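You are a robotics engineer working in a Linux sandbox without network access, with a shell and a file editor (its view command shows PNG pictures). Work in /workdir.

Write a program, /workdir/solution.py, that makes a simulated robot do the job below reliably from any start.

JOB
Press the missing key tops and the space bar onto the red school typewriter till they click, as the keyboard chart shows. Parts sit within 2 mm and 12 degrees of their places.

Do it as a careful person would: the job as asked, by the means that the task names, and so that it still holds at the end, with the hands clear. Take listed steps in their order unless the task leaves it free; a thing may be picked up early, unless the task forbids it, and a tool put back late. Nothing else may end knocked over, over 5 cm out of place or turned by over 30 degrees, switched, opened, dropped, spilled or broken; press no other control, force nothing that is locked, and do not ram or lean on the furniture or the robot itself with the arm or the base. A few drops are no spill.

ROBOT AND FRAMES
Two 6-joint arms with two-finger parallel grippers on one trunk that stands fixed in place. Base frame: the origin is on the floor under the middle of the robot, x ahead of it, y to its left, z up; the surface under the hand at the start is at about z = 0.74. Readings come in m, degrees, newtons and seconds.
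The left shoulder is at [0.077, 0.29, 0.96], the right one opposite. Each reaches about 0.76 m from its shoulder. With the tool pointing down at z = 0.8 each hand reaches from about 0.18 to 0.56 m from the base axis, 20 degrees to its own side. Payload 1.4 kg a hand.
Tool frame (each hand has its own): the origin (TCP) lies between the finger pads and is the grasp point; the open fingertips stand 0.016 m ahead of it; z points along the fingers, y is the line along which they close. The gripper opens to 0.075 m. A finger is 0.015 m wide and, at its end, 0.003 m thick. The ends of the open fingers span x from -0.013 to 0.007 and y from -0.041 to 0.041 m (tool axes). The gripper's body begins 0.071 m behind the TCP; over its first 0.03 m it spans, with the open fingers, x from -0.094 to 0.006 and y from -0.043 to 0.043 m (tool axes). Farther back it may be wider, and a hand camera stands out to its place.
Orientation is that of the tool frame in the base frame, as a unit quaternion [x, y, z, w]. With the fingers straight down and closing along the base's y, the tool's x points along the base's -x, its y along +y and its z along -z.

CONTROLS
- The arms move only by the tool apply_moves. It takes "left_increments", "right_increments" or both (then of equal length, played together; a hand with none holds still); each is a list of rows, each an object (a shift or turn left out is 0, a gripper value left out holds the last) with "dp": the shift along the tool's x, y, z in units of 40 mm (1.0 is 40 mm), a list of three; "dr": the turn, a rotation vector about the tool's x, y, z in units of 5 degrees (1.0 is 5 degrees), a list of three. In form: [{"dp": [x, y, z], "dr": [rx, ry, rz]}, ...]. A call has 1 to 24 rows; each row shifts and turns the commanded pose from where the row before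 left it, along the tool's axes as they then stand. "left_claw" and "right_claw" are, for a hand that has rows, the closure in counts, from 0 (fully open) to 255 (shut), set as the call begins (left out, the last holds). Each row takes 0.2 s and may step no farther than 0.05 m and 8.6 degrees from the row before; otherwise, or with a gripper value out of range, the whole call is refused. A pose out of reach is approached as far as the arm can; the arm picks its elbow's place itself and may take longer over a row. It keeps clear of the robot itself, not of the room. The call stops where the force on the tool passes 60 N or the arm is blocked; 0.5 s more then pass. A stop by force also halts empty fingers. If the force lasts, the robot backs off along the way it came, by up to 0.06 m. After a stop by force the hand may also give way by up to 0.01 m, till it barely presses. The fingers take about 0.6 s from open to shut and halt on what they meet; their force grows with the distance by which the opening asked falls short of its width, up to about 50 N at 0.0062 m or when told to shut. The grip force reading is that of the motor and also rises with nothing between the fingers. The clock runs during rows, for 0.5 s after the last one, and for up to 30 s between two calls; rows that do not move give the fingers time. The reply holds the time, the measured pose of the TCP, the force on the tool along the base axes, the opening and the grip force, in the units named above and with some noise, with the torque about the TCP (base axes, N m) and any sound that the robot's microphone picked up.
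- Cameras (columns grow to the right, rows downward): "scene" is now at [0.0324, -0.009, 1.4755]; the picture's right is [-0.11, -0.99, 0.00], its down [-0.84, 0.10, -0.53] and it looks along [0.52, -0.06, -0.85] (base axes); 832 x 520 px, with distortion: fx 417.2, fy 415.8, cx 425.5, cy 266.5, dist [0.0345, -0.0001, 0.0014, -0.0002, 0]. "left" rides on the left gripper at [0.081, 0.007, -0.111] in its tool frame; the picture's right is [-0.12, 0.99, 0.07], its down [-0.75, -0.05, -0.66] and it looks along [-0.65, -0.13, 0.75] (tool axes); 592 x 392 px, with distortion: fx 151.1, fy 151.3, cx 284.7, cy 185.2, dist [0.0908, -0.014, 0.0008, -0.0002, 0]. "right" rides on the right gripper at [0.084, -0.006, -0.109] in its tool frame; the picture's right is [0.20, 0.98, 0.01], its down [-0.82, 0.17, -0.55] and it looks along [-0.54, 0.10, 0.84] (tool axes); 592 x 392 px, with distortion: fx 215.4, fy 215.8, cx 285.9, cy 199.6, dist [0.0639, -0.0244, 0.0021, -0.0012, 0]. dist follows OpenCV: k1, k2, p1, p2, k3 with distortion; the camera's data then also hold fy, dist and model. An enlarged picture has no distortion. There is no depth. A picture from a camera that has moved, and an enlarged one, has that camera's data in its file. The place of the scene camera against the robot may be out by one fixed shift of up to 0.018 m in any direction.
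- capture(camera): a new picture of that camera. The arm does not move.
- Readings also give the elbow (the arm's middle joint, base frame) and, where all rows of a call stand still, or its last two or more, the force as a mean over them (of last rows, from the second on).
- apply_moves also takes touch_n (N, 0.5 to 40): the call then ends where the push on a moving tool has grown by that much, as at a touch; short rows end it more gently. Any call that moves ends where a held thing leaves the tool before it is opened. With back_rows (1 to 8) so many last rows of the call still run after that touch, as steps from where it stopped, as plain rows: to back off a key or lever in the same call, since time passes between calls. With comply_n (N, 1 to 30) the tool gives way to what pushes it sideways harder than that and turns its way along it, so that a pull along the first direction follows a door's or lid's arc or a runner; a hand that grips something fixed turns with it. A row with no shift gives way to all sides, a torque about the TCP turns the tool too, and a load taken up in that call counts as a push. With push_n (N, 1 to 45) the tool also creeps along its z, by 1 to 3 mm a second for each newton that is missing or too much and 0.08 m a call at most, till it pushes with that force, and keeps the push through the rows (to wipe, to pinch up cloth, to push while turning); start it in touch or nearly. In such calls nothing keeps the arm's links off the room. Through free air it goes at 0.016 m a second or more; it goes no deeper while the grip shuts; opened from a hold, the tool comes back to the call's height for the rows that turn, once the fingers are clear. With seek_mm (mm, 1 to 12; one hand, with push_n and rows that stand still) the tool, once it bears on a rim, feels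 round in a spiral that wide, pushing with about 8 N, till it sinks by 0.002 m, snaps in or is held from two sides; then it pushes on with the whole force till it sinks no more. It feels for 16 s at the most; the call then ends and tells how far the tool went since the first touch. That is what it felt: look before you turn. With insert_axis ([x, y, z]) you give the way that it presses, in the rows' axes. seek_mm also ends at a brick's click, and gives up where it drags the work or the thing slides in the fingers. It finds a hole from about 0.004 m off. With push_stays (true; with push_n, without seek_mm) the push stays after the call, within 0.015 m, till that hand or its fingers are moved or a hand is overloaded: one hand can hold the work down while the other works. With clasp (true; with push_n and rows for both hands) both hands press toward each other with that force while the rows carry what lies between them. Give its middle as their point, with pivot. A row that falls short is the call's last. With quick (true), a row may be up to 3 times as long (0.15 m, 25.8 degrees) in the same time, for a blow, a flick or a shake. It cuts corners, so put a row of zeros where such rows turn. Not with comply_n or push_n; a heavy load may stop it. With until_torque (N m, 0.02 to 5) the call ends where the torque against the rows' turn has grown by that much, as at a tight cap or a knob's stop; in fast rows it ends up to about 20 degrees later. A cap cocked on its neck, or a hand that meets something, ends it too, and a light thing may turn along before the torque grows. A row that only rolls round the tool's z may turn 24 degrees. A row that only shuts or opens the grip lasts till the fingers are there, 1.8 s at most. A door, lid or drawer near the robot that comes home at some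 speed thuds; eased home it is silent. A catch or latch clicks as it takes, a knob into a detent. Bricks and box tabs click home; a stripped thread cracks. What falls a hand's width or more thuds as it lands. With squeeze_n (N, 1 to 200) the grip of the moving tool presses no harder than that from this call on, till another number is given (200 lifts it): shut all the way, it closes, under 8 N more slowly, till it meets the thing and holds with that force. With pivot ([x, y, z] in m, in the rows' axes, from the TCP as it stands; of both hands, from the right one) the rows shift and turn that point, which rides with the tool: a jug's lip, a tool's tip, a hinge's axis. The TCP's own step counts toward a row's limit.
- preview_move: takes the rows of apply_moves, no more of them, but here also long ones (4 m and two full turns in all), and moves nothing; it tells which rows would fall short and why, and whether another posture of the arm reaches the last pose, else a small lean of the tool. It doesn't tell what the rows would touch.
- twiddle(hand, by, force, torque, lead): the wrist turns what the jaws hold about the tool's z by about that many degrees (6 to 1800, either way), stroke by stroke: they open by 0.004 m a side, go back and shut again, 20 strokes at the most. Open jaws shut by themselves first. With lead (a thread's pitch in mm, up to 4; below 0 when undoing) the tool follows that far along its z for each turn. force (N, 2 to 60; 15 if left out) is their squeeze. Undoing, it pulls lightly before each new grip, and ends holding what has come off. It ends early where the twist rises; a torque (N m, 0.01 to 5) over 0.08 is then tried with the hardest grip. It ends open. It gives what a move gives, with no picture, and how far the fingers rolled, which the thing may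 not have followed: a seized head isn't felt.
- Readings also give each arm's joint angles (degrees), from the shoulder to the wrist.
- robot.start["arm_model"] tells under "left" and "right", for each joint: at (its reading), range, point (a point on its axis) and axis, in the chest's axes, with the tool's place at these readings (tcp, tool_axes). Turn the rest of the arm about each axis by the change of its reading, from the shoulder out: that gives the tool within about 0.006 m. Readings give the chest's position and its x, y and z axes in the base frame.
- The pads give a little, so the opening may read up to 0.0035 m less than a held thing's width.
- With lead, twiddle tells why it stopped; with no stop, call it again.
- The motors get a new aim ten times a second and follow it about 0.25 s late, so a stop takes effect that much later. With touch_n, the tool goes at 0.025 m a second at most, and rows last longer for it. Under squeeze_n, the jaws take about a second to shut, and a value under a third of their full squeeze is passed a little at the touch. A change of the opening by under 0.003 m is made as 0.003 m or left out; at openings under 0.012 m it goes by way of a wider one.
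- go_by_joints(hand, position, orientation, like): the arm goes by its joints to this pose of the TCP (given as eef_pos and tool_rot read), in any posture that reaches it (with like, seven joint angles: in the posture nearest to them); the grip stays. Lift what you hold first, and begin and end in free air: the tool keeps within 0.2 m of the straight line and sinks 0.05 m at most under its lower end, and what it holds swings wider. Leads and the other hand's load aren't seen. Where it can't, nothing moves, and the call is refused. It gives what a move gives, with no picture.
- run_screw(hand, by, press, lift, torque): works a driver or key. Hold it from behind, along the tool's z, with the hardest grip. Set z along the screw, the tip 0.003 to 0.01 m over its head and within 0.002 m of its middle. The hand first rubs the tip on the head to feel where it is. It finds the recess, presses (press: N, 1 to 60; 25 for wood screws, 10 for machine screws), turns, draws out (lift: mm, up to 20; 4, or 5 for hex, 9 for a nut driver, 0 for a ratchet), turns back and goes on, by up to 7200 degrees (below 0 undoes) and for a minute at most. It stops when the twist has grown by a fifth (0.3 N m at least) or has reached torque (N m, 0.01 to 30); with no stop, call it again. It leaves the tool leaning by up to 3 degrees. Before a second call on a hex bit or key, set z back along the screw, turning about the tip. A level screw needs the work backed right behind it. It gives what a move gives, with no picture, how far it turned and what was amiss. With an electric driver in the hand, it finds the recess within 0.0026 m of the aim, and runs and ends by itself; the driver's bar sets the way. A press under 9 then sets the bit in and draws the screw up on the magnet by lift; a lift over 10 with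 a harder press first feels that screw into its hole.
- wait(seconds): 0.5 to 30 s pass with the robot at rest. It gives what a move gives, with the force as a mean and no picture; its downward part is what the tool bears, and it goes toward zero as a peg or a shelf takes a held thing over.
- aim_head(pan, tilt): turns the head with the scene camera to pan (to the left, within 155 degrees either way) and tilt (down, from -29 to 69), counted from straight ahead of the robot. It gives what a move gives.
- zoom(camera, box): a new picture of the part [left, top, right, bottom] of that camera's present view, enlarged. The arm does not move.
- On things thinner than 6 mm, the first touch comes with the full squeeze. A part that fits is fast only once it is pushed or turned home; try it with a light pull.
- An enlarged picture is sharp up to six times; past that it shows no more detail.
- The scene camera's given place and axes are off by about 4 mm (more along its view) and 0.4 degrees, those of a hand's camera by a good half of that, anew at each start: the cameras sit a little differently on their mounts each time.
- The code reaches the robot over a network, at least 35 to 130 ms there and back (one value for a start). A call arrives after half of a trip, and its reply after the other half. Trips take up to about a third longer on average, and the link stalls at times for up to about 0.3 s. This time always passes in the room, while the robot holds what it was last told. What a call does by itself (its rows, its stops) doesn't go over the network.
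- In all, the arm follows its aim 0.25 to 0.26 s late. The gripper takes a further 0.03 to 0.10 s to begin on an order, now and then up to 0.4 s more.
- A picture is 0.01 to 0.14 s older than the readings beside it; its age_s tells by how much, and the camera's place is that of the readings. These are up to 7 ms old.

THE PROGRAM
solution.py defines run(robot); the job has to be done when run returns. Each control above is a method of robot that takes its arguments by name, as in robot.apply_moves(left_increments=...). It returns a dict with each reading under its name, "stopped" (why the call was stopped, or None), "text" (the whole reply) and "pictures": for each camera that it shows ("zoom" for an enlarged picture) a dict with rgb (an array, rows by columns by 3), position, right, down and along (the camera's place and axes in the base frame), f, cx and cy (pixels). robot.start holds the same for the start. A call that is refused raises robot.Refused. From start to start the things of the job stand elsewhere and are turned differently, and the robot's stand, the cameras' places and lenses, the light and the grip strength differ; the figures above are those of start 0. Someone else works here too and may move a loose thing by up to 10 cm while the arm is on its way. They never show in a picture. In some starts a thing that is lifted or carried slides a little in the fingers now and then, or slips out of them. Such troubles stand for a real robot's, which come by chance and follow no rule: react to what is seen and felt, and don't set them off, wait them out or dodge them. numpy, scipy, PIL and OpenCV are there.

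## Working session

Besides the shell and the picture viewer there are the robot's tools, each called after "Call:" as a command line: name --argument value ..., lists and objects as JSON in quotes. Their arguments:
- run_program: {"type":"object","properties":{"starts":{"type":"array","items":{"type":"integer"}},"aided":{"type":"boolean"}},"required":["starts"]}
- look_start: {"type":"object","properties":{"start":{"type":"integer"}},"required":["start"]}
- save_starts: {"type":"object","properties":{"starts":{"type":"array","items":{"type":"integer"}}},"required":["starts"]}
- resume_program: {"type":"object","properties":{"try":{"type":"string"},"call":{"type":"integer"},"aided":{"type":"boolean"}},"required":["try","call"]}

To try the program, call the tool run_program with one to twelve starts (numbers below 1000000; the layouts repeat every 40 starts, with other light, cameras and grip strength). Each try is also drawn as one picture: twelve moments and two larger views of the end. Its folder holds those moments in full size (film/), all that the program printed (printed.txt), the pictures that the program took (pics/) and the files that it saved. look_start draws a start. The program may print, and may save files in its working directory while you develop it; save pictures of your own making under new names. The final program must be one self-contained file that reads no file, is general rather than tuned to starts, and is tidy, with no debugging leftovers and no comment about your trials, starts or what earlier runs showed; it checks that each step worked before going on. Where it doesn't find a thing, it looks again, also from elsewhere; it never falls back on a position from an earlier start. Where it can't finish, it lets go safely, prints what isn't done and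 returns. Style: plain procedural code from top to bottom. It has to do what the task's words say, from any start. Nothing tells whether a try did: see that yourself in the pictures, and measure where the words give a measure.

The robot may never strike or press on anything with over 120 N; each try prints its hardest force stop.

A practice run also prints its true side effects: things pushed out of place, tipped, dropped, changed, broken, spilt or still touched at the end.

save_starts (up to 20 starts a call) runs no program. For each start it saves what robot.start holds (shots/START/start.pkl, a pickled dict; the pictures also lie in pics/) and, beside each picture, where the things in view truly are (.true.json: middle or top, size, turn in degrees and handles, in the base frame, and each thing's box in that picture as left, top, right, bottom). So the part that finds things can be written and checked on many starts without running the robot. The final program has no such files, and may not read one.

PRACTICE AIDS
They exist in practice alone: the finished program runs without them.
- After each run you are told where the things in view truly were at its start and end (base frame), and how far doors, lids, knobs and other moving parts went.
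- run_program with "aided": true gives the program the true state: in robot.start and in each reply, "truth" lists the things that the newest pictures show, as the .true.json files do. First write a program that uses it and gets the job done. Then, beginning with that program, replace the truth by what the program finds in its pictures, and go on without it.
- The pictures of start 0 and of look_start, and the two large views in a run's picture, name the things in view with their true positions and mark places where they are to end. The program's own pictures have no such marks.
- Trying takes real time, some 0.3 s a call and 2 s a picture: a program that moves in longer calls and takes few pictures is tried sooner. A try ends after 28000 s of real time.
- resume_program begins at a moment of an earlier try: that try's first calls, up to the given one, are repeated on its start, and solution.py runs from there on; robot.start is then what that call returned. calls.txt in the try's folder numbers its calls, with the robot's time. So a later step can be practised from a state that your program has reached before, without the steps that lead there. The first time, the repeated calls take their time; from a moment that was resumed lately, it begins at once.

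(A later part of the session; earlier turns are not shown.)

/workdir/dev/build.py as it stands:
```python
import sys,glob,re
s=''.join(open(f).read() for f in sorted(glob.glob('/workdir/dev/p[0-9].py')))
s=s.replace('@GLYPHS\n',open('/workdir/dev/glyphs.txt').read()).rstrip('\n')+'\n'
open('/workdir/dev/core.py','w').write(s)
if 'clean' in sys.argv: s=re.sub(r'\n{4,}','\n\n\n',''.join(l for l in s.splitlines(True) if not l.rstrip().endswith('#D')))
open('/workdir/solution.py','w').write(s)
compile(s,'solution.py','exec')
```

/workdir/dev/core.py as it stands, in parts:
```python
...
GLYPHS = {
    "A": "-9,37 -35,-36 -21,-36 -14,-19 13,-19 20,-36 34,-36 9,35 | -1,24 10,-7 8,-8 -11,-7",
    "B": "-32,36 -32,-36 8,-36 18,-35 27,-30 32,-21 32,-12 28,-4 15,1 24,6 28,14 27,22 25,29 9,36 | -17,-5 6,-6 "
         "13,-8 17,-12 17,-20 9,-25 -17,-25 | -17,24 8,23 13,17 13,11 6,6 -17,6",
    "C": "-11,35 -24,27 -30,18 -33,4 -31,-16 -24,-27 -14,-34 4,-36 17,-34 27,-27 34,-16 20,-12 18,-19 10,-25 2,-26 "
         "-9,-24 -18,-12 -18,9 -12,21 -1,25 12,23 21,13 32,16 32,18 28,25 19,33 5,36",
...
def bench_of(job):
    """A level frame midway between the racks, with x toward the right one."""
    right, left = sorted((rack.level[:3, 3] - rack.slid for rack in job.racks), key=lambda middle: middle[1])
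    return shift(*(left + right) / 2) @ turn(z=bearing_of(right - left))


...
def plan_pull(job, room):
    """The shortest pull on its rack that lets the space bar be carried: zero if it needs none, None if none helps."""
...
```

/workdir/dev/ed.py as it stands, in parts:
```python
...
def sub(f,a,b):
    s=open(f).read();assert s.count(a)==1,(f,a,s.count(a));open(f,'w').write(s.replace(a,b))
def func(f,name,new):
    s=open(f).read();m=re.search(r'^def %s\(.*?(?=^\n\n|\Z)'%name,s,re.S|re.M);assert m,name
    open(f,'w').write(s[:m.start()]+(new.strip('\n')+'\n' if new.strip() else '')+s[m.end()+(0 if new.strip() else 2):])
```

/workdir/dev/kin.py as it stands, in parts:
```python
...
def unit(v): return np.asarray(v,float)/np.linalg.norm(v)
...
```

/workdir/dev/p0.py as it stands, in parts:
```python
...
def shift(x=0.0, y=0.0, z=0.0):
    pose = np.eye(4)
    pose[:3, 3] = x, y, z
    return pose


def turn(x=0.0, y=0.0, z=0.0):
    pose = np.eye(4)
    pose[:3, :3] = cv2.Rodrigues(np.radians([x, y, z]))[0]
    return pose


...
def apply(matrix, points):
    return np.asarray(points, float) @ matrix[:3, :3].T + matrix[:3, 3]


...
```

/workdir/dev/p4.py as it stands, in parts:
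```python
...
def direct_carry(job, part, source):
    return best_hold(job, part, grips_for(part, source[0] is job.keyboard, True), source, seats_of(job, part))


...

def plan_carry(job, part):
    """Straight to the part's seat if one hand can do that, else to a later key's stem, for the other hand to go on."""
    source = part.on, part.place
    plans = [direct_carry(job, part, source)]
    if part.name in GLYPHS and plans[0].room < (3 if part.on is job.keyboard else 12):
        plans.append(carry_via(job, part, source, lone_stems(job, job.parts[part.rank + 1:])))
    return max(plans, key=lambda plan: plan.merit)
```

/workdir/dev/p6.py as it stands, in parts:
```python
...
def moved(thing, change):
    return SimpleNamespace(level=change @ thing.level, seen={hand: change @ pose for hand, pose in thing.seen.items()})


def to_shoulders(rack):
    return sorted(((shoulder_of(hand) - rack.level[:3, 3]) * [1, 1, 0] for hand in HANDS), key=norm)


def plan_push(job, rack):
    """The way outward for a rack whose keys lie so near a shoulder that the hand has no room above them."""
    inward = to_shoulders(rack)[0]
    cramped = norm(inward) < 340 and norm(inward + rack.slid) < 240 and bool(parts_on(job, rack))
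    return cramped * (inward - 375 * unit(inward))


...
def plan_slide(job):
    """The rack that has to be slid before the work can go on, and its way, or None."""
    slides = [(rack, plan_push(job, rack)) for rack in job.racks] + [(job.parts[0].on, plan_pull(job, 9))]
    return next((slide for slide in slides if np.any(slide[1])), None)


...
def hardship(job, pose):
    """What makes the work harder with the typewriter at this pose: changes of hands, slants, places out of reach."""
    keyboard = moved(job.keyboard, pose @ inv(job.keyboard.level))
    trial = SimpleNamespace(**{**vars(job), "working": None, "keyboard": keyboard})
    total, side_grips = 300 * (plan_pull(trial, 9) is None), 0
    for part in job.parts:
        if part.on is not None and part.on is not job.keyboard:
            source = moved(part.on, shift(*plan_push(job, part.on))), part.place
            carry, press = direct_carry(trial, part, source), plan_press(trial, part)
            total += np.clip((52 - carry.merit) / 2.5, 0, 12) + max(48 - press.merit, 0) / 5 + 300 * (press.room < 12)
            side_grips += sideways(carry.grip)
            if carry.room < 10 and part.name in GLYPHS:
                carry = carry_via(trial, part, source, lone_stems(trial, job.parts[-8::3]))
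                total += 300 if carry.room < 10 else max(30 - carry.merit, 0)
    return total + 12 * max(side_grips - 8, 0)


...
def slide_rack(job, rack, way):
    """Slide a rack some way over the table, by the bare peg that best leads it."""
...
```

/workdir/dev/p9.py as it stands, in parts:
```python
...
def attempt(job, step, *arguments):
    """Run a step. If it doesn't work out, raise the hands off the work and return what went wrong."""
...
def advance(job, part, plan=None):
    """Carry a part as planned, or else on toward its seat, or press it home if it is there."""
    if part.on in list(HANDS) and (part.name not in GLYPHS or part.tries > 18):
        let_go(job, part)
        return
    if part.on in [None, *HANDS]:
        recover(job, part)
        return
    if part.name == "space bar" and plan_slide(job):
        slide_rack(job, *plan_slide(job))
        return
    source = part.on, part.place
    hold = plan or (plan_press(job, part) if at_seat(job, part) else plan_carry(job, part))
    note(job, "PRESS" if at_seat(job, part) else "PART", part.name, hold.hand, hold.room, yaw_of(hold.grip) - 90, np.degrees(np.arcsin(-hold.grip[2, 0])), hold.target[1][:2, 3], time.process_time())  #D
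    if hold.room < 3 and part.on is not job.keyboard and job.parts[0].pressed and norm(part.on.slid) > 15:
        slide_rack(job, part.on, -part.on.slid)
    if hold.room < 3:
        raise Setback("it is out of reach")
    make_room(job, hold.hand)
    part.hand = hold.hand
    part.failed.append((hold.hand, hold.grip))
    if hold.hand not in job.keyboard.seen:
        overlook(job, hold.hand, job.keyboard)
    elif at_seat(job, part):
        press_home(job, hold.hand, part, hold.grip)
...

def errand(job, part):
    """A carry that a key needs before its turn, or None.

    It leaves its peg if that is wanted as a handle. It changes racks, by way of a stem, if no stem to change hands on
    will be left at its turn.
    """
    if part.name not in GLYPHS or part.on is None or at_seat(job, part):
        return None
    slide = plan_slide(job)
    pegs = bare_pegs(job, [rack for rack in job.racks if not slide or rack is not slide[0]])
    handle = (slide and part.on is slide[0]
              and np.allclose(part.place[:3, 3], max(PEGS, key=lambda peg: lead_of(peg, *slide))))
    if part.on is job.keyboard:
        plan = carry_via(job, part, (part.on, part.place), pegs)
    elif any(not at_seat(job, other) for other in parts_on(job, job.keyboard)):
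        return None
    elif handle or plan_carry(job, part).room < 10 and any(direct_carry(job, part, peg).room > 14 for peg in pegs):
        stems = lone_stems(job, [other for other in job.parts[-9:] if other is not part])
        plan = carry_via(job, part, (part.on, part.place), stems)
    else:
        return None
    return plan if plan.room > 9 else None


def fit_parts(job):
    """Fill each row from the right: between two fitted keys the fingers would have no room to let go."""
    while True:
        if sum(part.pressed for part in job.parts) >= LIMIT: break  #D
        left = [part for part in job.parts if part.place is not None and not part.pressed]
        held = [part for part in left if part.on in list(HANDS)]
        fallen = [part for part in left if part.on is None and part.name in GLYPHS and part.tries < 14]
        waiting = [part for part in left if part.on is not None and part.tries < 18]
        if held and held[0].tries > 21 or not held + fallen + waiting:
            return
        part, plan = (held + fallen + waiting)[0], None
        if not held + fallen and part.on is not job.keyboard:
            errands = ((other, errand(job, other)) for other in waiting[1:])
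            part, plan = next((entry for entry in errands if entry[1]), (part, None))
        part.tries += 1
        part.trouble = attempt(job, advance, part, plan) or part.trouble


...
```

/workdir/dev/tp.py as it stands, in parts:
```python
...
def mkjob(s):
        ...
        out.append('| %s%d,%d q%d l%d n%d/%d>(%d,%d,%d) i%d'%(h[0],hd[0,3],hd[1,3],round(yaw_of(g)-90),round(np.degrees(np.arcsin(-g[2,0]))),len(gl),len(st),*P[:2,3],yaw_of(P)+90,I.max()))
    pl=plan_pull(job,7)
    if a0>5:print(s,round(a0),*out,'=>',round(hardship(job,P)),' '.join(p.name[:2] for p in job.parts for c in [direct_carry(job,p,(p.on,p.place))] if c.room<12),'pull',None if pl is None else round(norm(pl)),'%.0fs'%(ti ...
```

```bash
cd /workdir/dev; cat p3.py
```

```text
# ---------------------------------------------------------------- finding the things

def note(job, *words):  #D
    job.log.write("%6.1f %s\n" % (job.now["clock"], " ".join(str(np.round(w, 2)) if isinstance(w, (float, np.ndarray)) else str(w) for w in words))); job.log.flush()  #D
def snap(job, hand, point, sharpness):
    """An enlarged picture of a point, with so many pixels to the millimetre there."""
    lens = job.robot.start["pictures"][hand]
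    eye = tool_pose(job, hand) @ job.mounts[hand]
    x, y, depth = apply(inv(eye), point)
    depth = max(depth, 40)
    whole = np.array(lens["rgb"].shape[1::-1])
    half = whole / 2 / np.clip(sharpness * depth / lens["f"], 1.1, 6)
    middle = np.clip(np.array([x, y]) / depth * lens["f"] + [lens["cx"], lens["cy"]], half, whole - half)
    box = np.round([*(middle - half), *(middle + half)]).astype(int).tolist()
    reply = job.robot.zoom(camera=hand, box=box)
    job.sounds.append(str(reply.get("heard") or ""))
    job.shots += 1; job.truth = reply.get("truth"); pickle.dump(dict(n=job.shots, hand=hand, eye=eye, tool=tool_pose(job, hand), size=job.size, truth=job.truth), job.dump); job.dump.flush()  #D
    reply.get("heard") and note(job, "  ! heard", reply["heard"])  #D
    return make_view(reply["pictures"]["zoom"], eye)


def frame_of(job, thing, hand):
    """The pose of a thing, scaled to its size. Each arm reads its own pose a little off, so each has its own."""
    return thing.seen.get(hand, thing.level) @ scaled(job.size)


def remember(thing, hand, pose):
    pose = rigid(pose)
    if hand in thing.seen and norm(pose[:3, 3] - thing.seen[hand][:3, 3]) > 25:
        thing.seen.clear()
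    thing.seen[hand] = pose
    thing.level = shift(*apply(pose, thing.middle)) @ turn(z=yaw_of(pose)) @ shift(*-thing.middle)


def parts_on(job, thing):
    return [part for part in job.parts if part.on is thing]


def locate_thing(job, view, thing, pose, centre, searches):
    parts = parts_on(job, thing)
    marks = thing.marks + [(part.name, part.place) for part in parts if part.name in GLYPHS]
    hidden = thing.unread or any(part.name == "space bar" for part in parts)
    for radii in searches:
        found = locate(view, pose, marks, centre, radii, thing.back, hidden)
        if found is not None:
            return found
    return None


def look(job, hand, thing, centre=None, radii=FAR, zoom=1.0):
    """Measure a thing's pose anew, most exactly at the point centre of it. Returns the view, or None."""
    centre = thing.middle if centre is None else centre
    pose = frame_of(job, thing, hand)
    view = snap(job, hand, apply(pose, 0.6 * centre + 0.4 * thing.middle), zoom * thing.sharpness)
    pose = locate_thing(job, view, thing, pose, centre, (NEAR, FAR) if radii is NEAR else (FAR, WIDE))
    pickle.dump(dict(n=job.shots, prior=frame_of(job, thing, hand), pose=pose, centre=centre, back=thing.back, parts=[(p.name, p.place) for p in parts_on(job, thing)]), job.dump)  #D
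    job.info = ("#%d" % job.shots, locate.info, None if pose is None else (apply(inv(frame_of(job, thing, hand)) @ pose, centre) - centre).round(1).tolist())  #D
    if pose is None:
        note(job, "  LOST", *job.info)  #D
        return None
    remember(thing, hand, pose)
    return view


def new_thing(**traits):
    return SimpleNamespace(seen={}, level=None, slid=np.zeros(3), failed=[], **traits)


def new_keyboard():
    return new_thing(spot=spot_keyboard, marks=places_in(FITTED_ROWS), middle=np.array([5.0, -65.0, 57.0]),
                     back=None, unread=False, sharpness=3.0)


def new_rack():
    return new_thing(spot=spot_rack, marks=label_marks(), middle=np.array([0.0, -10.0, -8.0]),
                     back=BOARD_BACKS[0], unread=True, sharpness=2.1)


def recognise(job, hand, view, aim, thing):
    """Search a view round the point aim for a thing, and confirm it by a closer look."""
    pose = thing.spot(view, aim, job.size)
    note(job, "spot #%d" % job.shots, thing.spot.__name__, spot.score)  #D
    if pose is not None:
        view = snap(job, hand, apply(pose, thing.middle), 0.75 * thing.sharpness)
        pose = locate_thing(job, view, thing, pose, thing.middle, (FAR, WIDE))
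    if pose is not None:
        remember(thing, hand, pose)
        note(job, "found #%d" % job.shots, locate.info, thing.level[:3, 3], yaw_of(thing.level))  #D
    return pose is not None


def overlook(job, hand, thing):
    """Look at a thing from well above, where the fingers hide nothing of it; if need be from several places."""
    middle = apply(frame_of(job, thing, hand), thing.middle)
    bearing = bearing_of(middle - shoulder_of(hand))
    swing, lean, farther = np.mgrid[-45:46:15, 0:60:5, 0:121:20].reshape(3, -1)
    poses = shift(*middle) @ attitude(bearing + swing, lean) @ [shift(20 - 1.2 * way, 0, -200 - way) for way in farther]
    facing = np.cos(np.radians(bearing + swing - yaw_of(thing.level) - 90))
    steepness = bearing_of((inv(thing.level) @ poses @ job.mounts[hand])[:, 1:3, 3] - thing.middle[1:])
    reach = reach_margin(hand, poses)
    room = np.minimum(reach, 30) + 5 * np.minimum(reach, 10) + np.minimum(clearance(job, hand, poses), 60)
    room += 2 * np.minimum(off_body(poses), 45)
    _, down, depth = carried(inv(poses @ job.mounts[hand]), middle[None])[:, 0].T
    lens = job.robot.start["pictures"][hand]
    in_picture = np.minimum(lens["cy"] + lens["f"] * down / depth, 40)
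    merit = room + 5 * facing - abs(lean - 20) / 5 - farther / 6 + 6 * np.minimum(steepness, 65) + 2 * in_picture
    make_room(job, hand)
    for _ in range(3):
        pose = poses[merit.argmax()]
        with suppress(Shortfall):
            travel(job, hand, pose)
        views = (look(job, hand, thing, thing.middle + (aside, 0, 0), zoom=0.75) for aside in (0, 70, -70))
        view = next(filter(None, views), None)
        if view is None and recognise(job, hand, snap(job, hand, middle, 1.2), middle, thing):
            view = look(job, hand, thing, zoom=0.75)
        if view:
            note(job, " overlook", hand, *job.info)  #D
            return view
        merit += np.minimum(norm((poses - pose)[:, :3, 3], axis=1), 90)
    raise Setback("lost from sight")


def read_rack(job, hand, rack, sights):
    """Read which part sits on which peg, and which way round. Glare may hide a letter in one of the sights."""
    keys = [part for part in job.parts if part.name in GLYPHS and (part.on is None or part.on is rack)]
    keys.sort(key=lambda part: HANDS[hand] * part.seat[0, 3])
    scores = np.max([[[[match_glyph(view, pose @ shift(*peg) @ turn(z=yaw), part.name, 4)[0] - yaw / 3000 - i / 1e4
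                        for yaw in (0, 180)] for peg in PEGS] for i, part in enumerate(keys)]
                     for view, pose in sights], axis=0)
    for part in keys:
        part.on = None
    for i, k in zip(*linear_sum_assignment(-np.maximum(scores.max(axis=2), 0.7))):
        if scores[i, k].max() > 0.78:
            keys[i].on, keys[i].place = rack, shift(*PEGS[k]) @ turn(z=180 * scores[i, k].argmax())
        scores[i, k].max() < 0.88 and note(job, "  peg", k, keys[i].name, scores[i, k])  #D
    rack.unread = False


def find_bar(job, hand, rack, view):
    """The rack that holds the space bar has the longer board. The bar lies where its outline is all of one colour."""
    pose = frame_of(job, rack, hand)
    edges = outline_clues(view, pose, board_corners(BOARD_BACKS[1]), view.warmth, 0.1, 1.5, 4)
    note(job, "  bar", sum(78 < clue[0][1] for clue in edges))  #D
    if sum(clue[0][1] > 78 for clue in edges) < 4:
        return
    body = np.stack(np.meshgrid(range(-58, 59, 4), range(-8, 9, 2), (0, -10)), axis=-1).reshape(1, -1, 3)
    outlines = {yaw: project(view.matrix @ pose @ shift(*BAR_PEGS) @ turn(z=yaw), body) for yaw in range(-45, 46)}
    yaw = min(outlines, key=lambda yaw: cv2.remap(view.warmth, np.float32(outlines[yaw]), None, cv2.INTER_LINEAR).std())
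    note(job, "  bar yaw", yaw)  #D
    rack.back = BOARD_BACKS[1]
    job.parts[0].on, job.parts[0].place = rack, shift(*BAR_PEGS) @ turn(z=yaw * (abs(yaw) > 5))


def survey(job):
    """Look over the table from above, from more and more places, till the keyboard and both racks are found."""
    outlooks = [(320, 260, 985, -10, 2), (420, 150, 985, -25, 12), (300, 400, 985, 25, 5),
                (600, 130, 1020, -18, 40), (520, 80, 985, -25, 20), (10, 570, 985, 10, 0)]
    glances = [(10, 40), (170, 50), (170, -200), (310, -170), (20, -190), (-80, 30), (0, 190), (-90, -90)]
    for (x, y, z, heading, lean), hand in product(outlooks, HANDS):
        side = HANDS[hand]
        if job.keyboard and len(job.racks) == 2:
            return
        if job.keyboard and (x > 450 or norm(job.keyboard.level[:2, 3] - (x, side * y)) > 750):
            continue
        make_room(job, hand)
        travel(job, hand, shift(x, side * y, z) @ attitude(side * heading, lean), width=0)
        for ahead, aside in glances:
            aim = apply(shift(x, side * y, 770) @ turn(z=side * heading), (ahead, side * aside, 0))
            wants_rack = len(job.racks) < 2 and all(norm(rack.level[:3, 3] - aim) > 320 for rack in job.racks)
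            wants_keyboard = job.keyboard is None and (abs(aim[1]) < 200 or x != outlooks[0][0])
            if not (wants_rack or wants_keyboard):
                continue
            view = snap(job, hand, aim, 1.7)
            keyboard, rack = new_keyboard(), new_rack()
            if wants_keyboard and recognise(job, hand, view, aim, keyboard):
                job.keyboard = keyboard
            if wants_rack and recognise(job, hand, view, aim, rack):
                if all(norm(rack.level[:3, 3] - other.level[:3, 3]) > 140 for other in job.racks):
                    job.racks.append(rack)
            if job.keyboard and len(job.racks) == 2:
                return
    raise Setback("the typewriter and its two racks were not all found")


def calibrate(job, hand):
    """Learn where the fingertips are as the camera sees things: sight them, then touch a rack's board with them."""
    rack = max(job.racks, key=lambda rack: HANDS[hand] * rack.level[1, 3])
    stances = [(np.array([x, y, BOARD_TOP]), grip_pose(quarter, lean, 0, 0), abs(quarter) * 0.7)
               for y, x, quarter, lean in product((15, -25), (-23.8, 23.8), (0, 30, -30), (15, 25, 8, 35))]
    lane, tips, _ = max(stances, key=lambda stance: ease(job, hand, rack, shift(*stance[0]), stance[1], 75) - stance[2])
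    sights = [(overlook(job, hand, rack), frame_of(job, rack, hand))]
    find_bar(job, hand, rack, sights[0][0])
    face = shift(*FINGERTIP) @ turn(y=90) @ turn(z=-90)
    matches = []
    for height in (75, 40, 12):
        read_rack(job, hand, rack, sights)
        sights.append((approach(job, hand, rack, shift(*lane), tips, height, width=0), frame_of(job, rack, hand)))
        pose = tool_pose(job, hand) @ face
        matches.append(match_glyph(snap(job, hand, pose[:3, 3], 8), pose, "fingertips", 12))
        note(job, "sight #%d" % job.shots, *matches[-1])  #D
    score, offset = max(matches, key=lambda match: match[0])
    if score < 0.8:
        raise Setback("the fingertips were not seen")
    ray, offset = unit(FINGERTIP - job.mounts[hand][:3, 3]), face[:3, :3] @ offset
    job.mounts[hand] = shift(*ray * (ray @ offset) - offset) @ job.mounts[hand]
    ray, lowest = apply(inv(job.mounts[hand]), FINGERTIP), np.inf
    for _ in range(6):
        push(job, hand, rack, 6)
        look_closely(job, hand, rack, shift(*lane))
        camera = inv(frame_of(job, rack, hand)) @ tool_pose(job, hand) @ job.mounts[hand]
        sunk, lowest = lowest - apply(camera, ray)[2], apply(camera, ray)[2]
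        note(job, "touch", lowest - BOARD_TOP, job.now[hand + "_force"], *job.info)  #D
        if sunk < 0.7:
            break
    ratio = (camera[2, 3] - BOARD_TOP) / (camera[2, 3] - lowest)
    note(job, "ratio", "%.4f" % ratio, "gives %.4f" % (job.size / ratio))  #D
    job.mounts[hand] = job.mounts[hand] @ shift(*ray * (1 - ratio))
    move(job, hand, shift(z=60) @ tool_pose(job, hand), 20)
    return ratio


def calibrate_both(job):
    """What both cameras misjudge alike is the size of the things."""
    for hand in HANDS:
        if hand not in job.ratios:
            job.ratios[hand] = calibrate(job, hand)
    ratio = np.mean(list(job.ratios.values()))
    job.size /= ratio
    for hand, mount in job.mounts.items():
        job.mounts[hand] = mount @ shift(*apply(inv(mount), FINGERTIP) * (1 - 1 / ratio))
    note(job, "size %.4f" % job.size)  #D
```

```bash
cd /workdir; ls runs | tail -14; grep -n -E "STROKES|slid|RACK|PART|SETBACK" runs/050_*349*/log.txt | cut -c1-190 | head -70; cat dev/tq.py; cat dev/th0.py
```

```text
049_start312
049_start313
050_start321
050_start322
050_start324
050_start330
050_start335
050_start340
050_start341
050_start343
050_start344
050_start349
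050_start350
050_start354
45:  50.2 STROKES [658.56 -81.47 742.06] -93.3 [('right', 5, 0)] 104.02 19.03
61: 101.8  slid [557.46 -69.37 740.23] -92.87 #48 (24, 24, 0, 0, 0.09) [-4.0, 3.3, -2.7] ([0.554, -0.08, 0.802], -96.0)
62: 101.8 STROKES [557.46 -69.37 740.23] -92.87 [('right', 2, 2)] 91.93 28.36
79: 150.4  slid [587.12 -78.66 740.05] -90.41 #59 (24, 24, 0, 0, 0.09) [-6.8, 2.3, -4.1] ([0.582, -0.088, 0.802], -94.0)
80: 150.4 STROKES [587.12 -78.66 740.05] -90.41 [] 79.95 36.91
81: 150.4 PART space bar right 35.0 -90.0 15.0 [   8.  -124.6] 37.14
103: 207.2 PART SHIFT right 35.0 0.0 28.0 [ 111.05 -106.2 ] 38.26
128: 244.6 PART M right 35.0 0.0 28.0 [  36.95 -105.05] 39.47
152: 279.2 PART N left 0.29 0.0 40.0 [  18.46 -105.05] 40.63
153: 279.2 SETBACK it is out of reach
154: 281.9 PART N left 0.29 0.0 40.0 [  18.46 -105.05] 40.87
155: 281.9 SETBACK it is out of reach
156: 284.3 PART N left 0.29 0.0 40.0 [  18.46 -105.05] 41.12
157: 284.3 SETBACK it is out of reach
158: 284.3 PART N left 0.29 0.0 40.0 [  18.46 -105.05] 41.35
159: 284.3 SETBACK it is out of reach
160: 284.3 PART N left 0.29 0.0 40.0 [  18.46 -105.05] 41.6
161: 284.3 SETBACK it is out of reach
162: 284.3 PART N left 0.29 0.0 40.0 [  18.46 -105.05] 41.82
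163: 284.3 SETBACK it is out of reach
164: 284.3 PART N left 0.29 0.0 40.0 [  18.46 -105.05] 42.06
165: 284.3 SETBACK it is out of reach
166: 284.3 PART N left 0.29 0.0 40.0 [  18.46 -105.05] 42.29
167: 284.3 SETBACK it is out of reach
168: 284.3 PART N left 0.29 0.0 40.0 [  18.46 -105.05] 42.53
169: 284.3 SETBACK it is out of reach
170: 284.3 PART N left 0.29 0.0 40.0 [  18.46 -105.05] 42.75
171: 284.3 SETBACK it is out of reach
172: 284.3 PART N left 0.29 0.0 40.0 [  18.46 -105.05] 42.99
173: 284.3 SETBACK it is out of reach
174: 284.3 PART N left 0.29 0.0 40.0 [  18.46 -105.05] 43.22
175: 284.3 SETBACK it is out of reach
176: 284.3 PART N left 0.29 0.0 40.0 [  18.46 -105.05] 43.44
177: 284.3 SETBACK it is out of reach
178: 284.3 PART N left 0.29 0.0 40.0 [  18.46 -105.05] 43.67
179: 284.3 SETBACK it is out of reach
180: 284.3 PART N left 0.29 0.0 40.0 [  18.46 -105.05] 43.9
181: 284.3 SETBACK it is out of reach
182: 284.3 PART N left 0.29 0.0 40.0 [  18.46 -105.05] 44.13
183: 284.3 SETBACK it is out of reach
184: 284.3 PART N left 0.29 0.0 40.0 [  18.46 -105.05] 44.37
185: 284.3 SETBACK it is out of reach
186: 284.3 PART N left 0.29 0.0 40.0 [  18.46 -105.05] 44.61
187: 284.3 SETBACK it is out of reach
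188: 284.3 PART B right 35.0 0.0 28.0 [  -0.03 -105.05] 44.76
214: 326.9 PART V left 35.0 0.0 32.0 [ -18.52 -105.05] 45.78
216: 335.2 PART V left 35.0 0.0 32.0 [ -18.52 -105.05] 46.11
241: 379.8 PART C right 35.0 0.0 28.0 [ -37.01 -105.05] 47.33
264: 414.6 PART X right 35.0 0.0 28.0 [ -55.5  -105.05] 48.31
291: 456.6 PART Z left 35.0 0.0 28.0 [ -73.99 -105.05] 49.52
319: 502.8 PART SHIFT left 35.0 0.0 28.0 [ -94.1 -106.2] 50.88
344: 539.2 PART L left 35.0 0.0 28.0 [-61.91 -86.35] 51.92
359: 565.3 PART L right 35.0 0.0 28.0 [ 65.   -86.35] 52.39
383: 606.2 PART K left 25.33 0.0 40.0 [ 10.61 -86.35] 53.45
399: 639.1 PART K right 35.0 0.0 28.0 [ 46.87 -86.35] 54.04
425: 683.1 PART J right 35.0 0.0 28.0 [ 28.74 -86.35] 54.93
449: 718.1 PART H right 35.0 0.0 28.0 [ 10.61 -86.35] 55.65
476: 759.1 PART G left 33.83 0.0 36.0 [ -7.52 -86.35] 56.46
502: 809.9 PART F right 35.0 0.0 28.0 [-25.65 -86.35] 57.38
527: 847.7 PART D left 35.0 0.0 32.0 [-43.78 -86.35] 58.1
554: 899.9 PART S left 35.0 0.0 28.0 [-61.91 -86.35] 59.03
578: 948.8 PART A right 35.0 0.0 28.0 [-80.04 -86.35] 59.82
import sys,time,core
from tp import mkjob
from core import *
FINE=np.array([(x,y,0) for x in np.linspace(-124,140,60) for y in np.linspace(-144,141,60) if x in(-124,140) or y in(-144,141)])
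def gap(job,P):
    g=[]
    for r in job.racks:
        p=carried(inv(r.level@scaled(job.size))@P@scaled(job.size),FINE);x,y=p[...,0],p[...,1]
        dx=abs(x)-79;dy=np.maximum(-77-y,y-r.back)
        g.append(np.where((dx>0)&(dy>0),np.hypot(dx,dy),np.maximum(dx,dy)).min())
    return min(g)
for a in sys.argv[1:]:
    s,seed=map(int,(a+':0').split(':')[:2]);rng=np.random.default_rng(seed)
    job=mkjob(s);t=time.time();P=job.keyboard.level;out=[];a0=hardship(job,P);g0=gap(job,P)
    for done in range(16):
        st=plan_strokes(job)
        if not st: break
        h,g,_,gl=st[0]
        if seed and rng.random()<.3: gl=gl[:rng.integers(1,len(gl)+1)]
        G=gap(job,P@gl);P=P@gl[-1]
        if seed: P=P@shift(*rng.normal(0,5,2))@turn(z=rng.normal(0,2))
        job.keyboard.level=P
        out.append('%s%s%d/%d:%d(%d,%d,%d)'%(h[0],'LFR'[int(round(g[0,3]/150))+1],len(gl),len(st),G,*P[:2,3],yaw_of(P)+90))
    print(a,round(a0),'gap',round(g0),*out,'=> (%d,%d,%d)'%(*P[:2,3],yaw_of(P)+90),round(hardship(job,P)),'%.0fs'%(time.time()-t),flush=True)
from tp import *
o=[]
for s in range(40):
    try: job=mkjob(s)
    except Exception as e: continue
    side=sum(abs(direct_carry(job,p,(p.on,p.place)).grip[1,1])>.5 for p in job.parts[1:-1])
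    o.append('%d:%d/%d'%(s,hardship(job,job.keyboard.level),side))
print(*o)
job=mkjob(33);print(hardship(job,shift(374,-29,738)@turn(z=-176)))
```

```bash
cd /workdir; grep -h "RACK" runs/0[345]*/log.txt | cut -c1-110 | awk '{print}' | head -5; for d in runs/0[34]* runs/05*; do if grep -q RACK $d/log.txt 2>/dev/null; then echo $d $(grep -h RACK $d/log.txt | sed 's/.*RACK \(\[[^]]*\]\).*/\1/' | tr -s ' ' | tr '\n' ' ' | cut -c1-150); fi; done | tail -22; cd dev; cat > /tmp/t1.py <<'EOF'
import sys; sys.path.insert(0,'/workdir/dev')
from tp import *
for s in range(40):
    try: job=mkjob(s)
    except Exception as e: continue
    w=plan_pull(job,9)
    if w is not None and w.any():
        b=bench_of(job); print(s, np.round(w), np.round(apply(inv(b), job.parts[0].on.level[:3,3]+w)))
EOF
python3 /tmp/t1.py
```

```text
 145.6 RACK [-59.13 -10.2    0.  ] right [  0.   -41.69] 0 77.22
1124.5 RACK [46.46  9.56 -0.  ] right [ 0.   41.69] 0 76.8
 175.3 RACK [-24.88   2.45   0.  ] right [  0.   -41.69] 0 75.21
 139.1 RACK [-59.13 -10.2    0.  ] right [  0.   -41.69] 0 77.3
1117.6 RACK [44.63  8.72 -0.  ] right [ 0.   41.69] 0 77.21
runs/045_start181 [-24.88 2.45 0. ]
runs/045_start184 [-59.13 -10.2 0. ] [44.63 8.72 -0. ]
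runs/045_start188 [-24.73 3.66 0. ]
runs/045_start32 [-34.92 2.43 0. ]
runs/045_start57 [-27.86 150.5 0. ] [ 25.43 -144.21 -0. ] [ 17.63 -71.08 -0. ]
runs/046_start57 [-27.77 150.37 0. ] [ 24.01 -147.6 -0. ]
runs/047_start137 [-27.54 149.24 0. ] [ 31.91 -138.43 -0. ]
runs/047_start177 [-27.81 149.87 0. ] [ 25.99 -135.42 -0. ]
runs/047_start208 [-24.74 3.56 0. ] [32.84 0.59 -0. ]
runs/047_start97 [-28.56 150.35 0. ] [ 27.63 -145.93 -0. ]
runs/048_start217 [-28. 149.55 0. ] [-32.03 143.45 0. ] [-32.05 142.92 0. ] [-30.72 144.59 0. ] [-30.09 144.45 0. ] [-29.15 148.95 0. ] [-14.61 173.29 0. ] [-14.61 173.
runs/048_start227 [-24.99 0.77 0. ] [34.57 1.8 -0. ]
runs/048_start257 [-28.45 150.26 0. ] [ 25.71 -139.73 -0. ] [ 19.88 -40.5 -0. ]
runs/048_start97 [-28.04 150.32 0. ] [ 27.14 -147.25 -0. ] [ 10.77 -30.33 -0. ]
runs/049_start217 [-27.97 149.55 0. ] [ 25.28 -140.39 -0. ]
runs/049_start288 [-24.74 3.6 0. ] [34.21 0.39 -0. ]
runs/049_start297 [-27.5 150.56 0. ] [ 30.99 -142.65 -0. ] [ 14.91 -33.98 -0. ]
runs/049_start307 [-24.99 0.71 0. ] [33.34 1.08 -0. ]
runs/049_start312 [-44.9 3.07 0. ] [35.35 7.34 -0. ]
runs/050_start341 [-24.88 2.44 0. ]
runs/050_start343 [-24.71 3.81 0. ]
runs/050_start344 [-59.12 -10.25 0. ] [43.18 8.95 -0. ]
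3 [-59.  -9.   0.] [315. -59.   0.]
21 [-25.   2.   0.] [281. -25.   0.]
23 [-25.   4.   0.] [284. -25.   0.]
28 [-25.   3.   0.] [283. -25.   0.]
32 [-45.   3.   0.] [270. -44.   0.]
```

```bash
cd /workdir/dev; cp p4.py /tmp/p4.bak; cp p5.py /tmp/p5.bak; cp p6.py /tmp/p6.bak; cp p9.py /tmp/p9.bak; cat ed.py; python3 - <<'EOF'
from ed import *
func('p6.py','plan_pull','''def plan_pull(job, part, room):
    """The shortest pull on its rack that lets a part be carried: zero if it needs none, None if none helps."""
    rack = part.on
    if not any(rack is other for other in job.racks) or plan_carry(job, part, rack).room > room:
        return np.zeros(3)
    ways = [length * unit(inward) for inward, length in product(to_shoulders(rack), (25, 35, 45, 60, 80))]
    for way in [-rack.slid] + ways:
        on_table = apply(inv(bench_of(job)), rack.level[:3, 3] + way)[1] > -85
        if on_table and plan_carry(job, part, moved(rack, shift(*way))).room > 14:
            return way
    return None
''')
func('p6.py','plan_slide','''def plan_slide(job, part):
    """The rack that has to be slid before a part can be carried, and its way, or None."""
    room = min(3 + 3 * len(part.failed), 9) if part.name in GLYPHS else 9
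    slides = [(rack, plan_push(job, rack)) for rack in job.racks] + [(part.on, plan_pull(job, part, room))]
    return next((slide for slide in slides if np.any(slide[1])), None)
''')
sub('p6.py','300 * (plan_pull(trial, 9) is None), 0','300 * (plan_pull(trial, job.parts[0], 9) is None), 0')
sub('p4.py','def plan_carry(job, part):','def plan_carry(job, part, thing):')
sub('p4.py','''    source = part.on, part.place
    plans = [direct_carry''','''    source = thing, part.place
    plans = [direct_carry''')
sub('p9.py','''    if part.name == "space bar" and plan_slide(job):
        slide_rack(job, *plan_slide(job))
        return
''','')
sub('p9.py','''    if hold.room < 3 and part.on is not job.keyboard and job.parts[0].pressed and norm(part.on.slid) > 15:
        slide_rack(job, part.on, -part.on.slid)
''','')
sub('p9.py','else plan_carry(job, part))','else plan_carry(job, part, part.on))')
sub('p9.py','def errand(job, part):','def errand(job, part, slide):')
sub('p9.py','''    slide = plan_slide(job)
    pegs''','''    pegs''')
sub('p9.py','''    elif handle or plan_carry(job, part).room < 10 and any(direct_carry(job, part, peg).room > 14 for peg in pegs):
''','''    elif handle or (plan_carry(job, part, part.on).room < 10
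                    and any(direct_carry(job, part, peg).room > 14 for peg in pegs)):
''')
sub('p9.py','''        part, plan = (held + fallen + waiting)[0], None
        if not held + fallen and part.on is not job.keyboard:
            errands = ((other, errand(job, other)) for other in waiting[1:])
            part, plan = next((entry for entry in errands if entry[1]), (part, None))
        part.tries += 1
        part.trouble = attempt(job, advance, part, plan) or part.trouble
''','''        part, plan, slide = (held + fallen + waiting)[0], None, None
        if not held + fallen and part.on is not job.keyboard:
            slide = plan_slide(job, part)
            errands = ((other, errand(job, other, slide)) for other in waiting[1:])
            part, plan = next((entry for entry in errands if entry[1]), (part, None))
        part.tries += 1
        step = (slide_rack, *slide) if slide and not plan else (advance, part, plan)
        part.trouble = attempt(job, *step) or part.trouble
''')
EOF
grep -n "plan_carry\|plan_pull\|plan_slide" p*.py | cut -c1-150; grep -n -A12 "PART space" ../runs/050_start324/log.txt | grep -E "lower|SETBACK" | head; grep -E "lower|SETBACK|PART|PRESS" ../runs/050_start324/log.txt | head -50 | cut -c1-130
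```

```text
import re
def sub(f,a,b):
    s=open(f).read();assert s.count(a)==1,(f,a,s.count(a));open(f,'w').write(s.replace(a,b))
def func(f,name,new):
    s=open(f).read();m=re.search(r'^def %s\(.*?(?=^\n\n|\Z)'%name,s,re.S|re.M);assert m,name
    open(f,'w').write(s[:m.start()]+(new.strip('\n')+'\n' if new.strip() else '')+s[m.end()+(0 if new.strip() else 2):])
p4.py:112:def plan_carry(job, part, thing):
p6.py:207:def plan_pull(job, part, room):
p6.py:210:    if not any(rack is other for other in job.racks) or plan_carry(job, part, rack).room > room:
p6.py:215:        if on_table and plan_carry(job, part, moved(rack, shift(*way))).room > 14:
p6.py:220:def plan_slide(job, part):
p6.py:223:    slides = [(rack, plan_push(job, rack)) for rack in job.racks] + [(part.on, plan_pull(job, part, room))]
p6.py:237:    total, side_grips = 300 * (plan_pull(trial, job.parts[0], 9) is None), 0
p9.py:52:    hold = plan or (plan_press(job, part) if at_seat(job, part) else plan_carry(job, part, part.on))
p9.py:92:    elif handle or (plan_carry(job, part, part.on).room < 10
p9.py:113:            slide = plan_slide(job, part)
45-  77.2  lower 0 [ 0.39 -0.4   2.91] [-0.   -0.14  0.04] [1.2, 1.4, 6.5] #38 (15, 15, 0, 0, 0.19) [0.4, -0.3, -0.3]
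112- 211.2  lower 0 [ 0.2  -0.3   1.26] [ 0.11 -0.13 -0.24] [-0.1, 0.6, 2.4] #100 (16, 16, 0, 0, 0.09) [0.0, -0.8, -0.0]
  47.3 PART space bar right 35.0 -90.0 10.0 [   8.  -124.6] 6.04
  77.2  lower 0 [ 0.39 -0.4   2.91] [-0.   -0.14  0.04] [1.2, 1.4, 6.5] #38 (15, 15, 0, 0, 0.19) [0.4, -0.3, -0.3]
  78.4  lower 0 [ 0.4  -0.45  2.92] [ 0.01 -0.16  0.01] [-1.1, 1.1, 6.8] #39 (15, 15, 0, 0, 0.19) [0.2, 0.1, -0.3]
  84.3  lower 0 [ 0.39 -0.46  2.95] [ 0.03 -0.29 -0.04] [-1.5, 0.1, 2.9] #42 (15, 15, 0, 0, 0.19) [-0.3, -0.8, -0.1]
  85.5  lower 0 [ 0.39 -0.53  2.88] [-0.13 -0.29 -0.08] [1.3, 1.3, 9.0] #43 (15, 15, 0, 0, 0.19) [0.3, -0.1, -0.4]
  91.3  lower 1.5 [-0.22 -0.56  5.39] [-0.11  0.16  0.18] [0.8, 0.8, 9.1] #46 (15, 15, 0, 0, 0.19) [0.2, -0.8, -0.9]
  92.6  lower 1.5 [-0.2  -0.54  5.35] [-0.33 -0.03  0.16] [-0.8, -0.9, 17.5] #47 (15, 15, 0, 0, 0.19) [0.3, -0.0, -1.4]
  98.7  lower -1.5 [-0.26 -0.55  3.96] [ 0.03 -0.25 -0.02] [-0.5, 1.0, 6.4] #50 (15, 15, 0, 0, 0.19) [-0.1, -0.9, -0.4]
  99.8  lower -1.5 [-0.09 -0.62  3.84] [ 0.06  0.13 -0.17] [-1.2, -0.1, 14.4] #51 (15, 15, 0, 0, 0.19) [-0.9, -1.1, -0.8]
 106.0  lower 3 [-0.49 -0.47  4.32] [ 0.12 -0.03  0.35] [-2.2, -1.1, 7.2] #54 (14, 15, 0, 0, 0.19) [-0.2, -0.8, -0.7]
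 107.2  lower 3 [-0.48 -0.48  4.23] [-0.23 -0.27  0.25] [-0.8, 1.3, 16.0] #55 (15, 15, 0, 0, 0.18) [0.5, 0.1, -0.7]
 111.6  lower -3 [-1.09 -0.68  4.94] [ 0.04  0.15 -0.31] [-1.5, 0.0, 9.1] #57 (15, 15, 0, 0, 0.19) [0.1, -0.4, -0.7]
 112.9  lower -3 [-1.11 -0.73  4.85] [ 0.07  0.11 -0.28] [-2.6, -1.6, 15.5] #58 (15, 15, 0, 0, 0.19) [0.0, -0.4, -1.1]
 114.1 SETBACK its socket did not find the stem
 124.3  lower 0 [ 0.39 -0.62  2.78] [ 0.02 -0.33 -0.26] [0.2, -0.2, 4.9] #63 (14, 14, 0, 0, 0.2) [-0.5, -0.9, -0.4]
 125.7  lower 0 [ 0.39 -0.48  2.78] [-0.   -0.22 -0.15] [-0.1, 0.5, 6.4] #64 (15, 15, 0, 0, 0.19) [-0.3, -0.3, -0.4]
 131.6  lower 0 [ 0.6  -0.37  2.85] [-0.14  0.07 -0.01] [-1.4, -1.2, 5.1] #67 (15, 15, 0, 0, 0.19) [0.0, -0.3, -0.3]
 132.8  lower 0 [ 0.7  -0.4   2.64] [-0.22 -0.09 -0.02] [1.4, 1.9, 10.1] #68 (15, 15, 0, 0, 0.19) [0.2, -0.2, -0.2]
 138.7  lower 1.5 [-0.52 -0.86  5.34] [-0.03 -0.11  0.24] [1.2, 1.1, 10.4] #71 (14, 15, 0, 0, 0.19) [-0.3, -0.7, -0.9]
 140.1  lower 1.5 [-0.52 -0.88  5.29] [0.09 0.05 0.2 ] [-0.6, 0.2, 17.0] #72 (14, 15, 0, 0, 0.19) [0.1, -0.2, -0.8]
 147.5  lower -1.5 [-0.08 -0.51  3.91] [0.17 0.23 0.06] [-0.8, 0.7, 5.6] #76 (15, 15, 0, 0, 0.19) [0.2, -0.4, -0.2]
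 148.7  lower -1.5 [-0.13 -0.44  3.65] [-0.16 -0.09  0.1 ] [0.8, 2.0, 11.1] #77 (15, 15, 0, 0, 0.18) [0.4, 0.1, -0.7]
 153.1  lower 3 [-0.67 -0.88  4.04] [ 0.14 -0.01 -0.13] [-0.4, -0.1, 9.1] #79 (13, 14, 0, 0, 0.2) [0.0, -0.5, -0.8]
 154.3  lower 3 [-0.67 -0.87  4.03] [ 0.08 -0.04 -0.13] [1.0, 1.4, 14.2] #80 (13, 14, 0, 0, 0.2) [0.4, -0.2, -0.7]
 160.2  lower -3 [-1.09 -0.53  4.94] [-0.09  0.1   0.03] [-1.3, -0.9, 6.1] #83 (15, 15, 0, 0, 0.19) [-0.2, -0.6, -1.1]
 161.6  lower -3 [-1.09 -0.62  4.68] [ 0.02  0.3  -0.01] [-2.7, -1.3, 15.4] #84 (15, 15, 0, 0, 0.19) [-0.5, -0.7, -1.0]
 162.8 SETBACK its socket did not find the stem
 180.3  lower 0 [ 0.73 -0.54  1.28] [-0.16 -0.08  0.03] [0.2, 0.4, 0.8] #90 (15, 15, 41, 41, 0.1) [-1.5, 0.5, -0.3]
 186.1 PART space bar right 35.0 -90.0 25.0 [   8.  -124.6] 9.34
 211.2  lower 0 [ 0.2  -0.3   1.26] [ 0.11 -0.13 -0.24] [-0.1, 0.6, 2.4] #100 (16, 16, 0, 0, 0.09) [0.0, -0.8, -0.0]
 216.9 PRESS space bar right 35.0 0.0 12.0 [   8.  -124.6] 9.98
 230.1 PART SHIFT right 35.0 0.0 28.0 [ 111.05 -106.2 ] 10.28
 260.3  lower 0 [ 0.29 -0.42  2.83] [-0.15  0.16  0.35] [-1.4, -0.4, 0.9] #119 (13, 13, 0, 0, 0.26) [0.3, 0.7, -0.1]
 266.0 PRESS SHIFT right 35.0 0.0 24.0 [ 111.05 -106.2 ] 11.12
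 274.1 PART A right 15.64 90.0 0.0 [ 46.87 -86.35] 11.46
 295.2  lower 0 [ 0.15 -0.4   1.93] [-0.18  0.41  0.28] [-1.0, -0.7, 1.0] #133 (6, 7, 0, 0, 0.12) [-0.3, -0.3, -0.7]
 300.8 PART A right 35.0 0.0 28.0 [47.63 41.69] 12.04
 324.5  lower 0 [1.22 0.74 2.8 ] [ 0.05 -0.31  0.06] [0.1, -1.0, 0.8] #145 (5, 6, 52, 52, 0.09) [-0.9, -0.0, -0.1]
 330.0 PART M right 35.0 90.0 0.0 [  36.95 -105.05] 12.76
 353.2  lower 0 [0.22 0.12 3.06] [-0.22  0.2   0.15] [-1.1, 0.2, 0.0] #157 (11, 11, 0, 0, 0.1) [-0.2, -0.1, -0.4]
 358.6 PRESS M right 35.0 0.0 24.0 [  36.95 -105.05] 13.43
 369.9 PART N left 35.0 0.0 28.0 [  18.46 -105.05] 13.72
 400.1  lower 0 [0.15 0.33 2.59] [-0.24  0.07  0.14] [1.4, -1.3, -1.1] #175 (15, 15, 0, 0, 0.08) [0.1, 0.1, 0.2]
 405.8 PRESS N left 35.0 0.0 24.0 [  18.46 -105.05] 14.41
 415.8 PART B right 35.0 0.0 28.0 [  -0.03 -105.05] 14.75
 424.1 PART B right 35.0 0.0 28.0 [  -0.03 -105.05] 15.03
 446.1  lower 0 [0.44 0.72 2.35] [-0.11 -0.08  0.03] [0.0, -0.4, -0.2] #193 (15, 15, 0, 0, 0.08) [-0.3, -0.6, -0.0]
 451.9 PRESS B right 35.0 0.0 24.0 [  -0.03 -105.05] 15.66
 460.1 PART V left 35.0 0.0 28.0 [ -18.52 -105.05] 15.94
 488.2  lower 0 [0.51 0.66 2.4 ] [-0.11  0.25  0.1 ] [-1.1, 2.2, 2.1] #210 (16, 16, 0, 0, 0.07) [-0.5, -0.1, -0.0]
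```

```bash
cd /workdir; python3 - <<'EOF'
import glob,re,numpy as np
out=[]
for f in sorted(glob.glob('runs/04[2-9]*/log.txt')+glob.glob('runs/05*/log.txt')):
    L=open(f).read().split('\n');on=False;seq=[]
    for l in L:
        if 'PART space' in l: on=True;continue
        if on and ('PRESS' in l or 'PART' in l): on=False
        if on and ' lower ' in l:
            m=re.search(r'lower (\S+) \[([^\]]*)\] \[[^\]]*\] \[([^\]]*)\]',l);z=float(m.group(2).split()[2]);F=float(m.group(3).split(',')[2])
            seq.append((m.group(1),z,F))
    if seq: out.append((f.split('/')[1],seq))
print(len(out));print(sorted(round(s[0][1],1) for _,s in out))
for n,s in out:
    if len(s)>1: print(n,' '.join('%s:%.1f/%.0f'%t for t in s[:8]))
EOF
```

```text
67
[-1.7, 0.2, 0.7, 0.7, 0.8, 0.8, 0.9, 0.9, 0.9, 1.0, 1.0, 1.0, 1.0, 1.0, 1.0, 1.1, 1.1, 1.1, 1.1, 1.1, 1.1, 1.1, 1.2, 1.2, 1.2, 1.2, 1.2, 1.2, 1.2, 1.3, 1.3, 1.3, 1.4, 1.4, 1.4, 1.4, 1.4, 1.4, 1.5, 1.6, 1.6, 1.6, 1.6, 1.7, 1.8, 2.0, 2.0, 2.0, 2.0, 2.1, 2.1, 2.1, 2.1, 2.2, 2.2, 2.4, 2.5, 2.5, 2.8, 2.9, 3.0, 3.2, 3.8, 4.4, 4.6, 4.9, 5.8]
042_start140 0:2.8/6 0:2.7/8 0:2.8/4 0:2.7/10 1.5:3.3/2 1.5:2.4/3 -1.5:3.3/4 -1.5:3.1/8
042_start150 0:2.5/1 0:0.9/4
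045_start57 0:4.9/13 0:4.1/27 0:1.1/3
047_start137 0:5.8/19 0:5.6/29 0:5.6/14 0:5.5/29 1.5:4.5/10 1.5:4.5/24 -1.5:6.4/20 -1.5:6.4/30
047_start177 0:4.4/8 0:3.8/12 0:3.5/7 0:3.3/16 1.5:0.5/0
047_start203 0:2.5/1 0:1.4/1
048_start205 0:3.8/6 0:-0.8/3
048_start257 0:4.6/12 0:3.0/24 0:2.8/8 0:2.8/14 1.5:1.6/1
049_start259 0:3.2/1 0:1.0/2
049_start313 0:2.4/4 0:1.5/3
050_start324 0:2.9/6 0:2.9/7 0:3.0/3 0:2.9/9 1.5:5.4/9 1.5:5.3/18 -1.5:4.0/6 -1.5:3.8/14
050_start343 0:3.0/4 0:1.3/4
```

```bash
cd /workdir; python3 dev/build.py; cd dev; sed -i 's/plan_pull(job,7)/plan_pull(job,job.parts[0],7)/' tp.py; cat > /tmp/t1.py <<'EOF'
import sys; sys.path.insert(0,'/workdir/dev')
from tp import *
for dx,dy,yaw in ((0,0,0),(-10,0,0),(-10,10,0),(-30,10,-2),(-40,30,0)):
    job=mkjob(29);job.keyboard.level=shift(587+dx,-78.66+dy,740)@turn(z=-90.41+yaw)
    for p in job.parts[:3]: p.on,p.place,p.pressed=job.keyboard,p.seat,True
    N=job.parts[3];t=time.time()
    s=plan_slide(job,N)
    print(dx,dy,round(plan_carry(job,N,N.on).room,1),s and s[1],'%.1fs'%(time.time()-t),[(p.name,round(e.room)) for p in job.parts[4:] for e in [errand(job,p,s)] if e],'%.1fs'%(time.time()-t))
EOF
python3 /tmp/t1.py; python3 th0.py
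```

```text
0 0 15.9 None 0.0s [] 0.2s
-10 0 -6.1 [-24.04   6.86   0.  ] 0.2s [('D', 35)] 0.4s
-10 10 -6.1 [-24.04   6.86   0.  ] 0.2s [('D', 35)] 0.4s
-30 10 -6.1 [-24.04   6.86   0.  ] 0.2s [('D', 35)] 0.4s
-40 30 -6.1 [-43.27  12.34   0.  ] 0.4s [('D', 35)] 0.6s
0:0/0 1:20/2 2:16/0 3:3944/10 4:338/1 5:4/0 6:6/2 7:9/2 8:1375/0 9:19/0 10:52/0 11:3/1 12:9/0 13:15/0 14:175/7 15:52/1 16:9950/10 17:2867/13 18:21/0 19:13951/17 20:119/0 21:81/4 22:21/0 23:137/0 24:2808/2 25:13/0 26:3/0 27:9328/15 28:91/0 29:103/0 30:389/0 31:10/1 32:67/4 33:13363/17 34:81/6 35:7/2 36:7/2 37:9301/13 38:5/0 39:12/0
126.00853511492657
```

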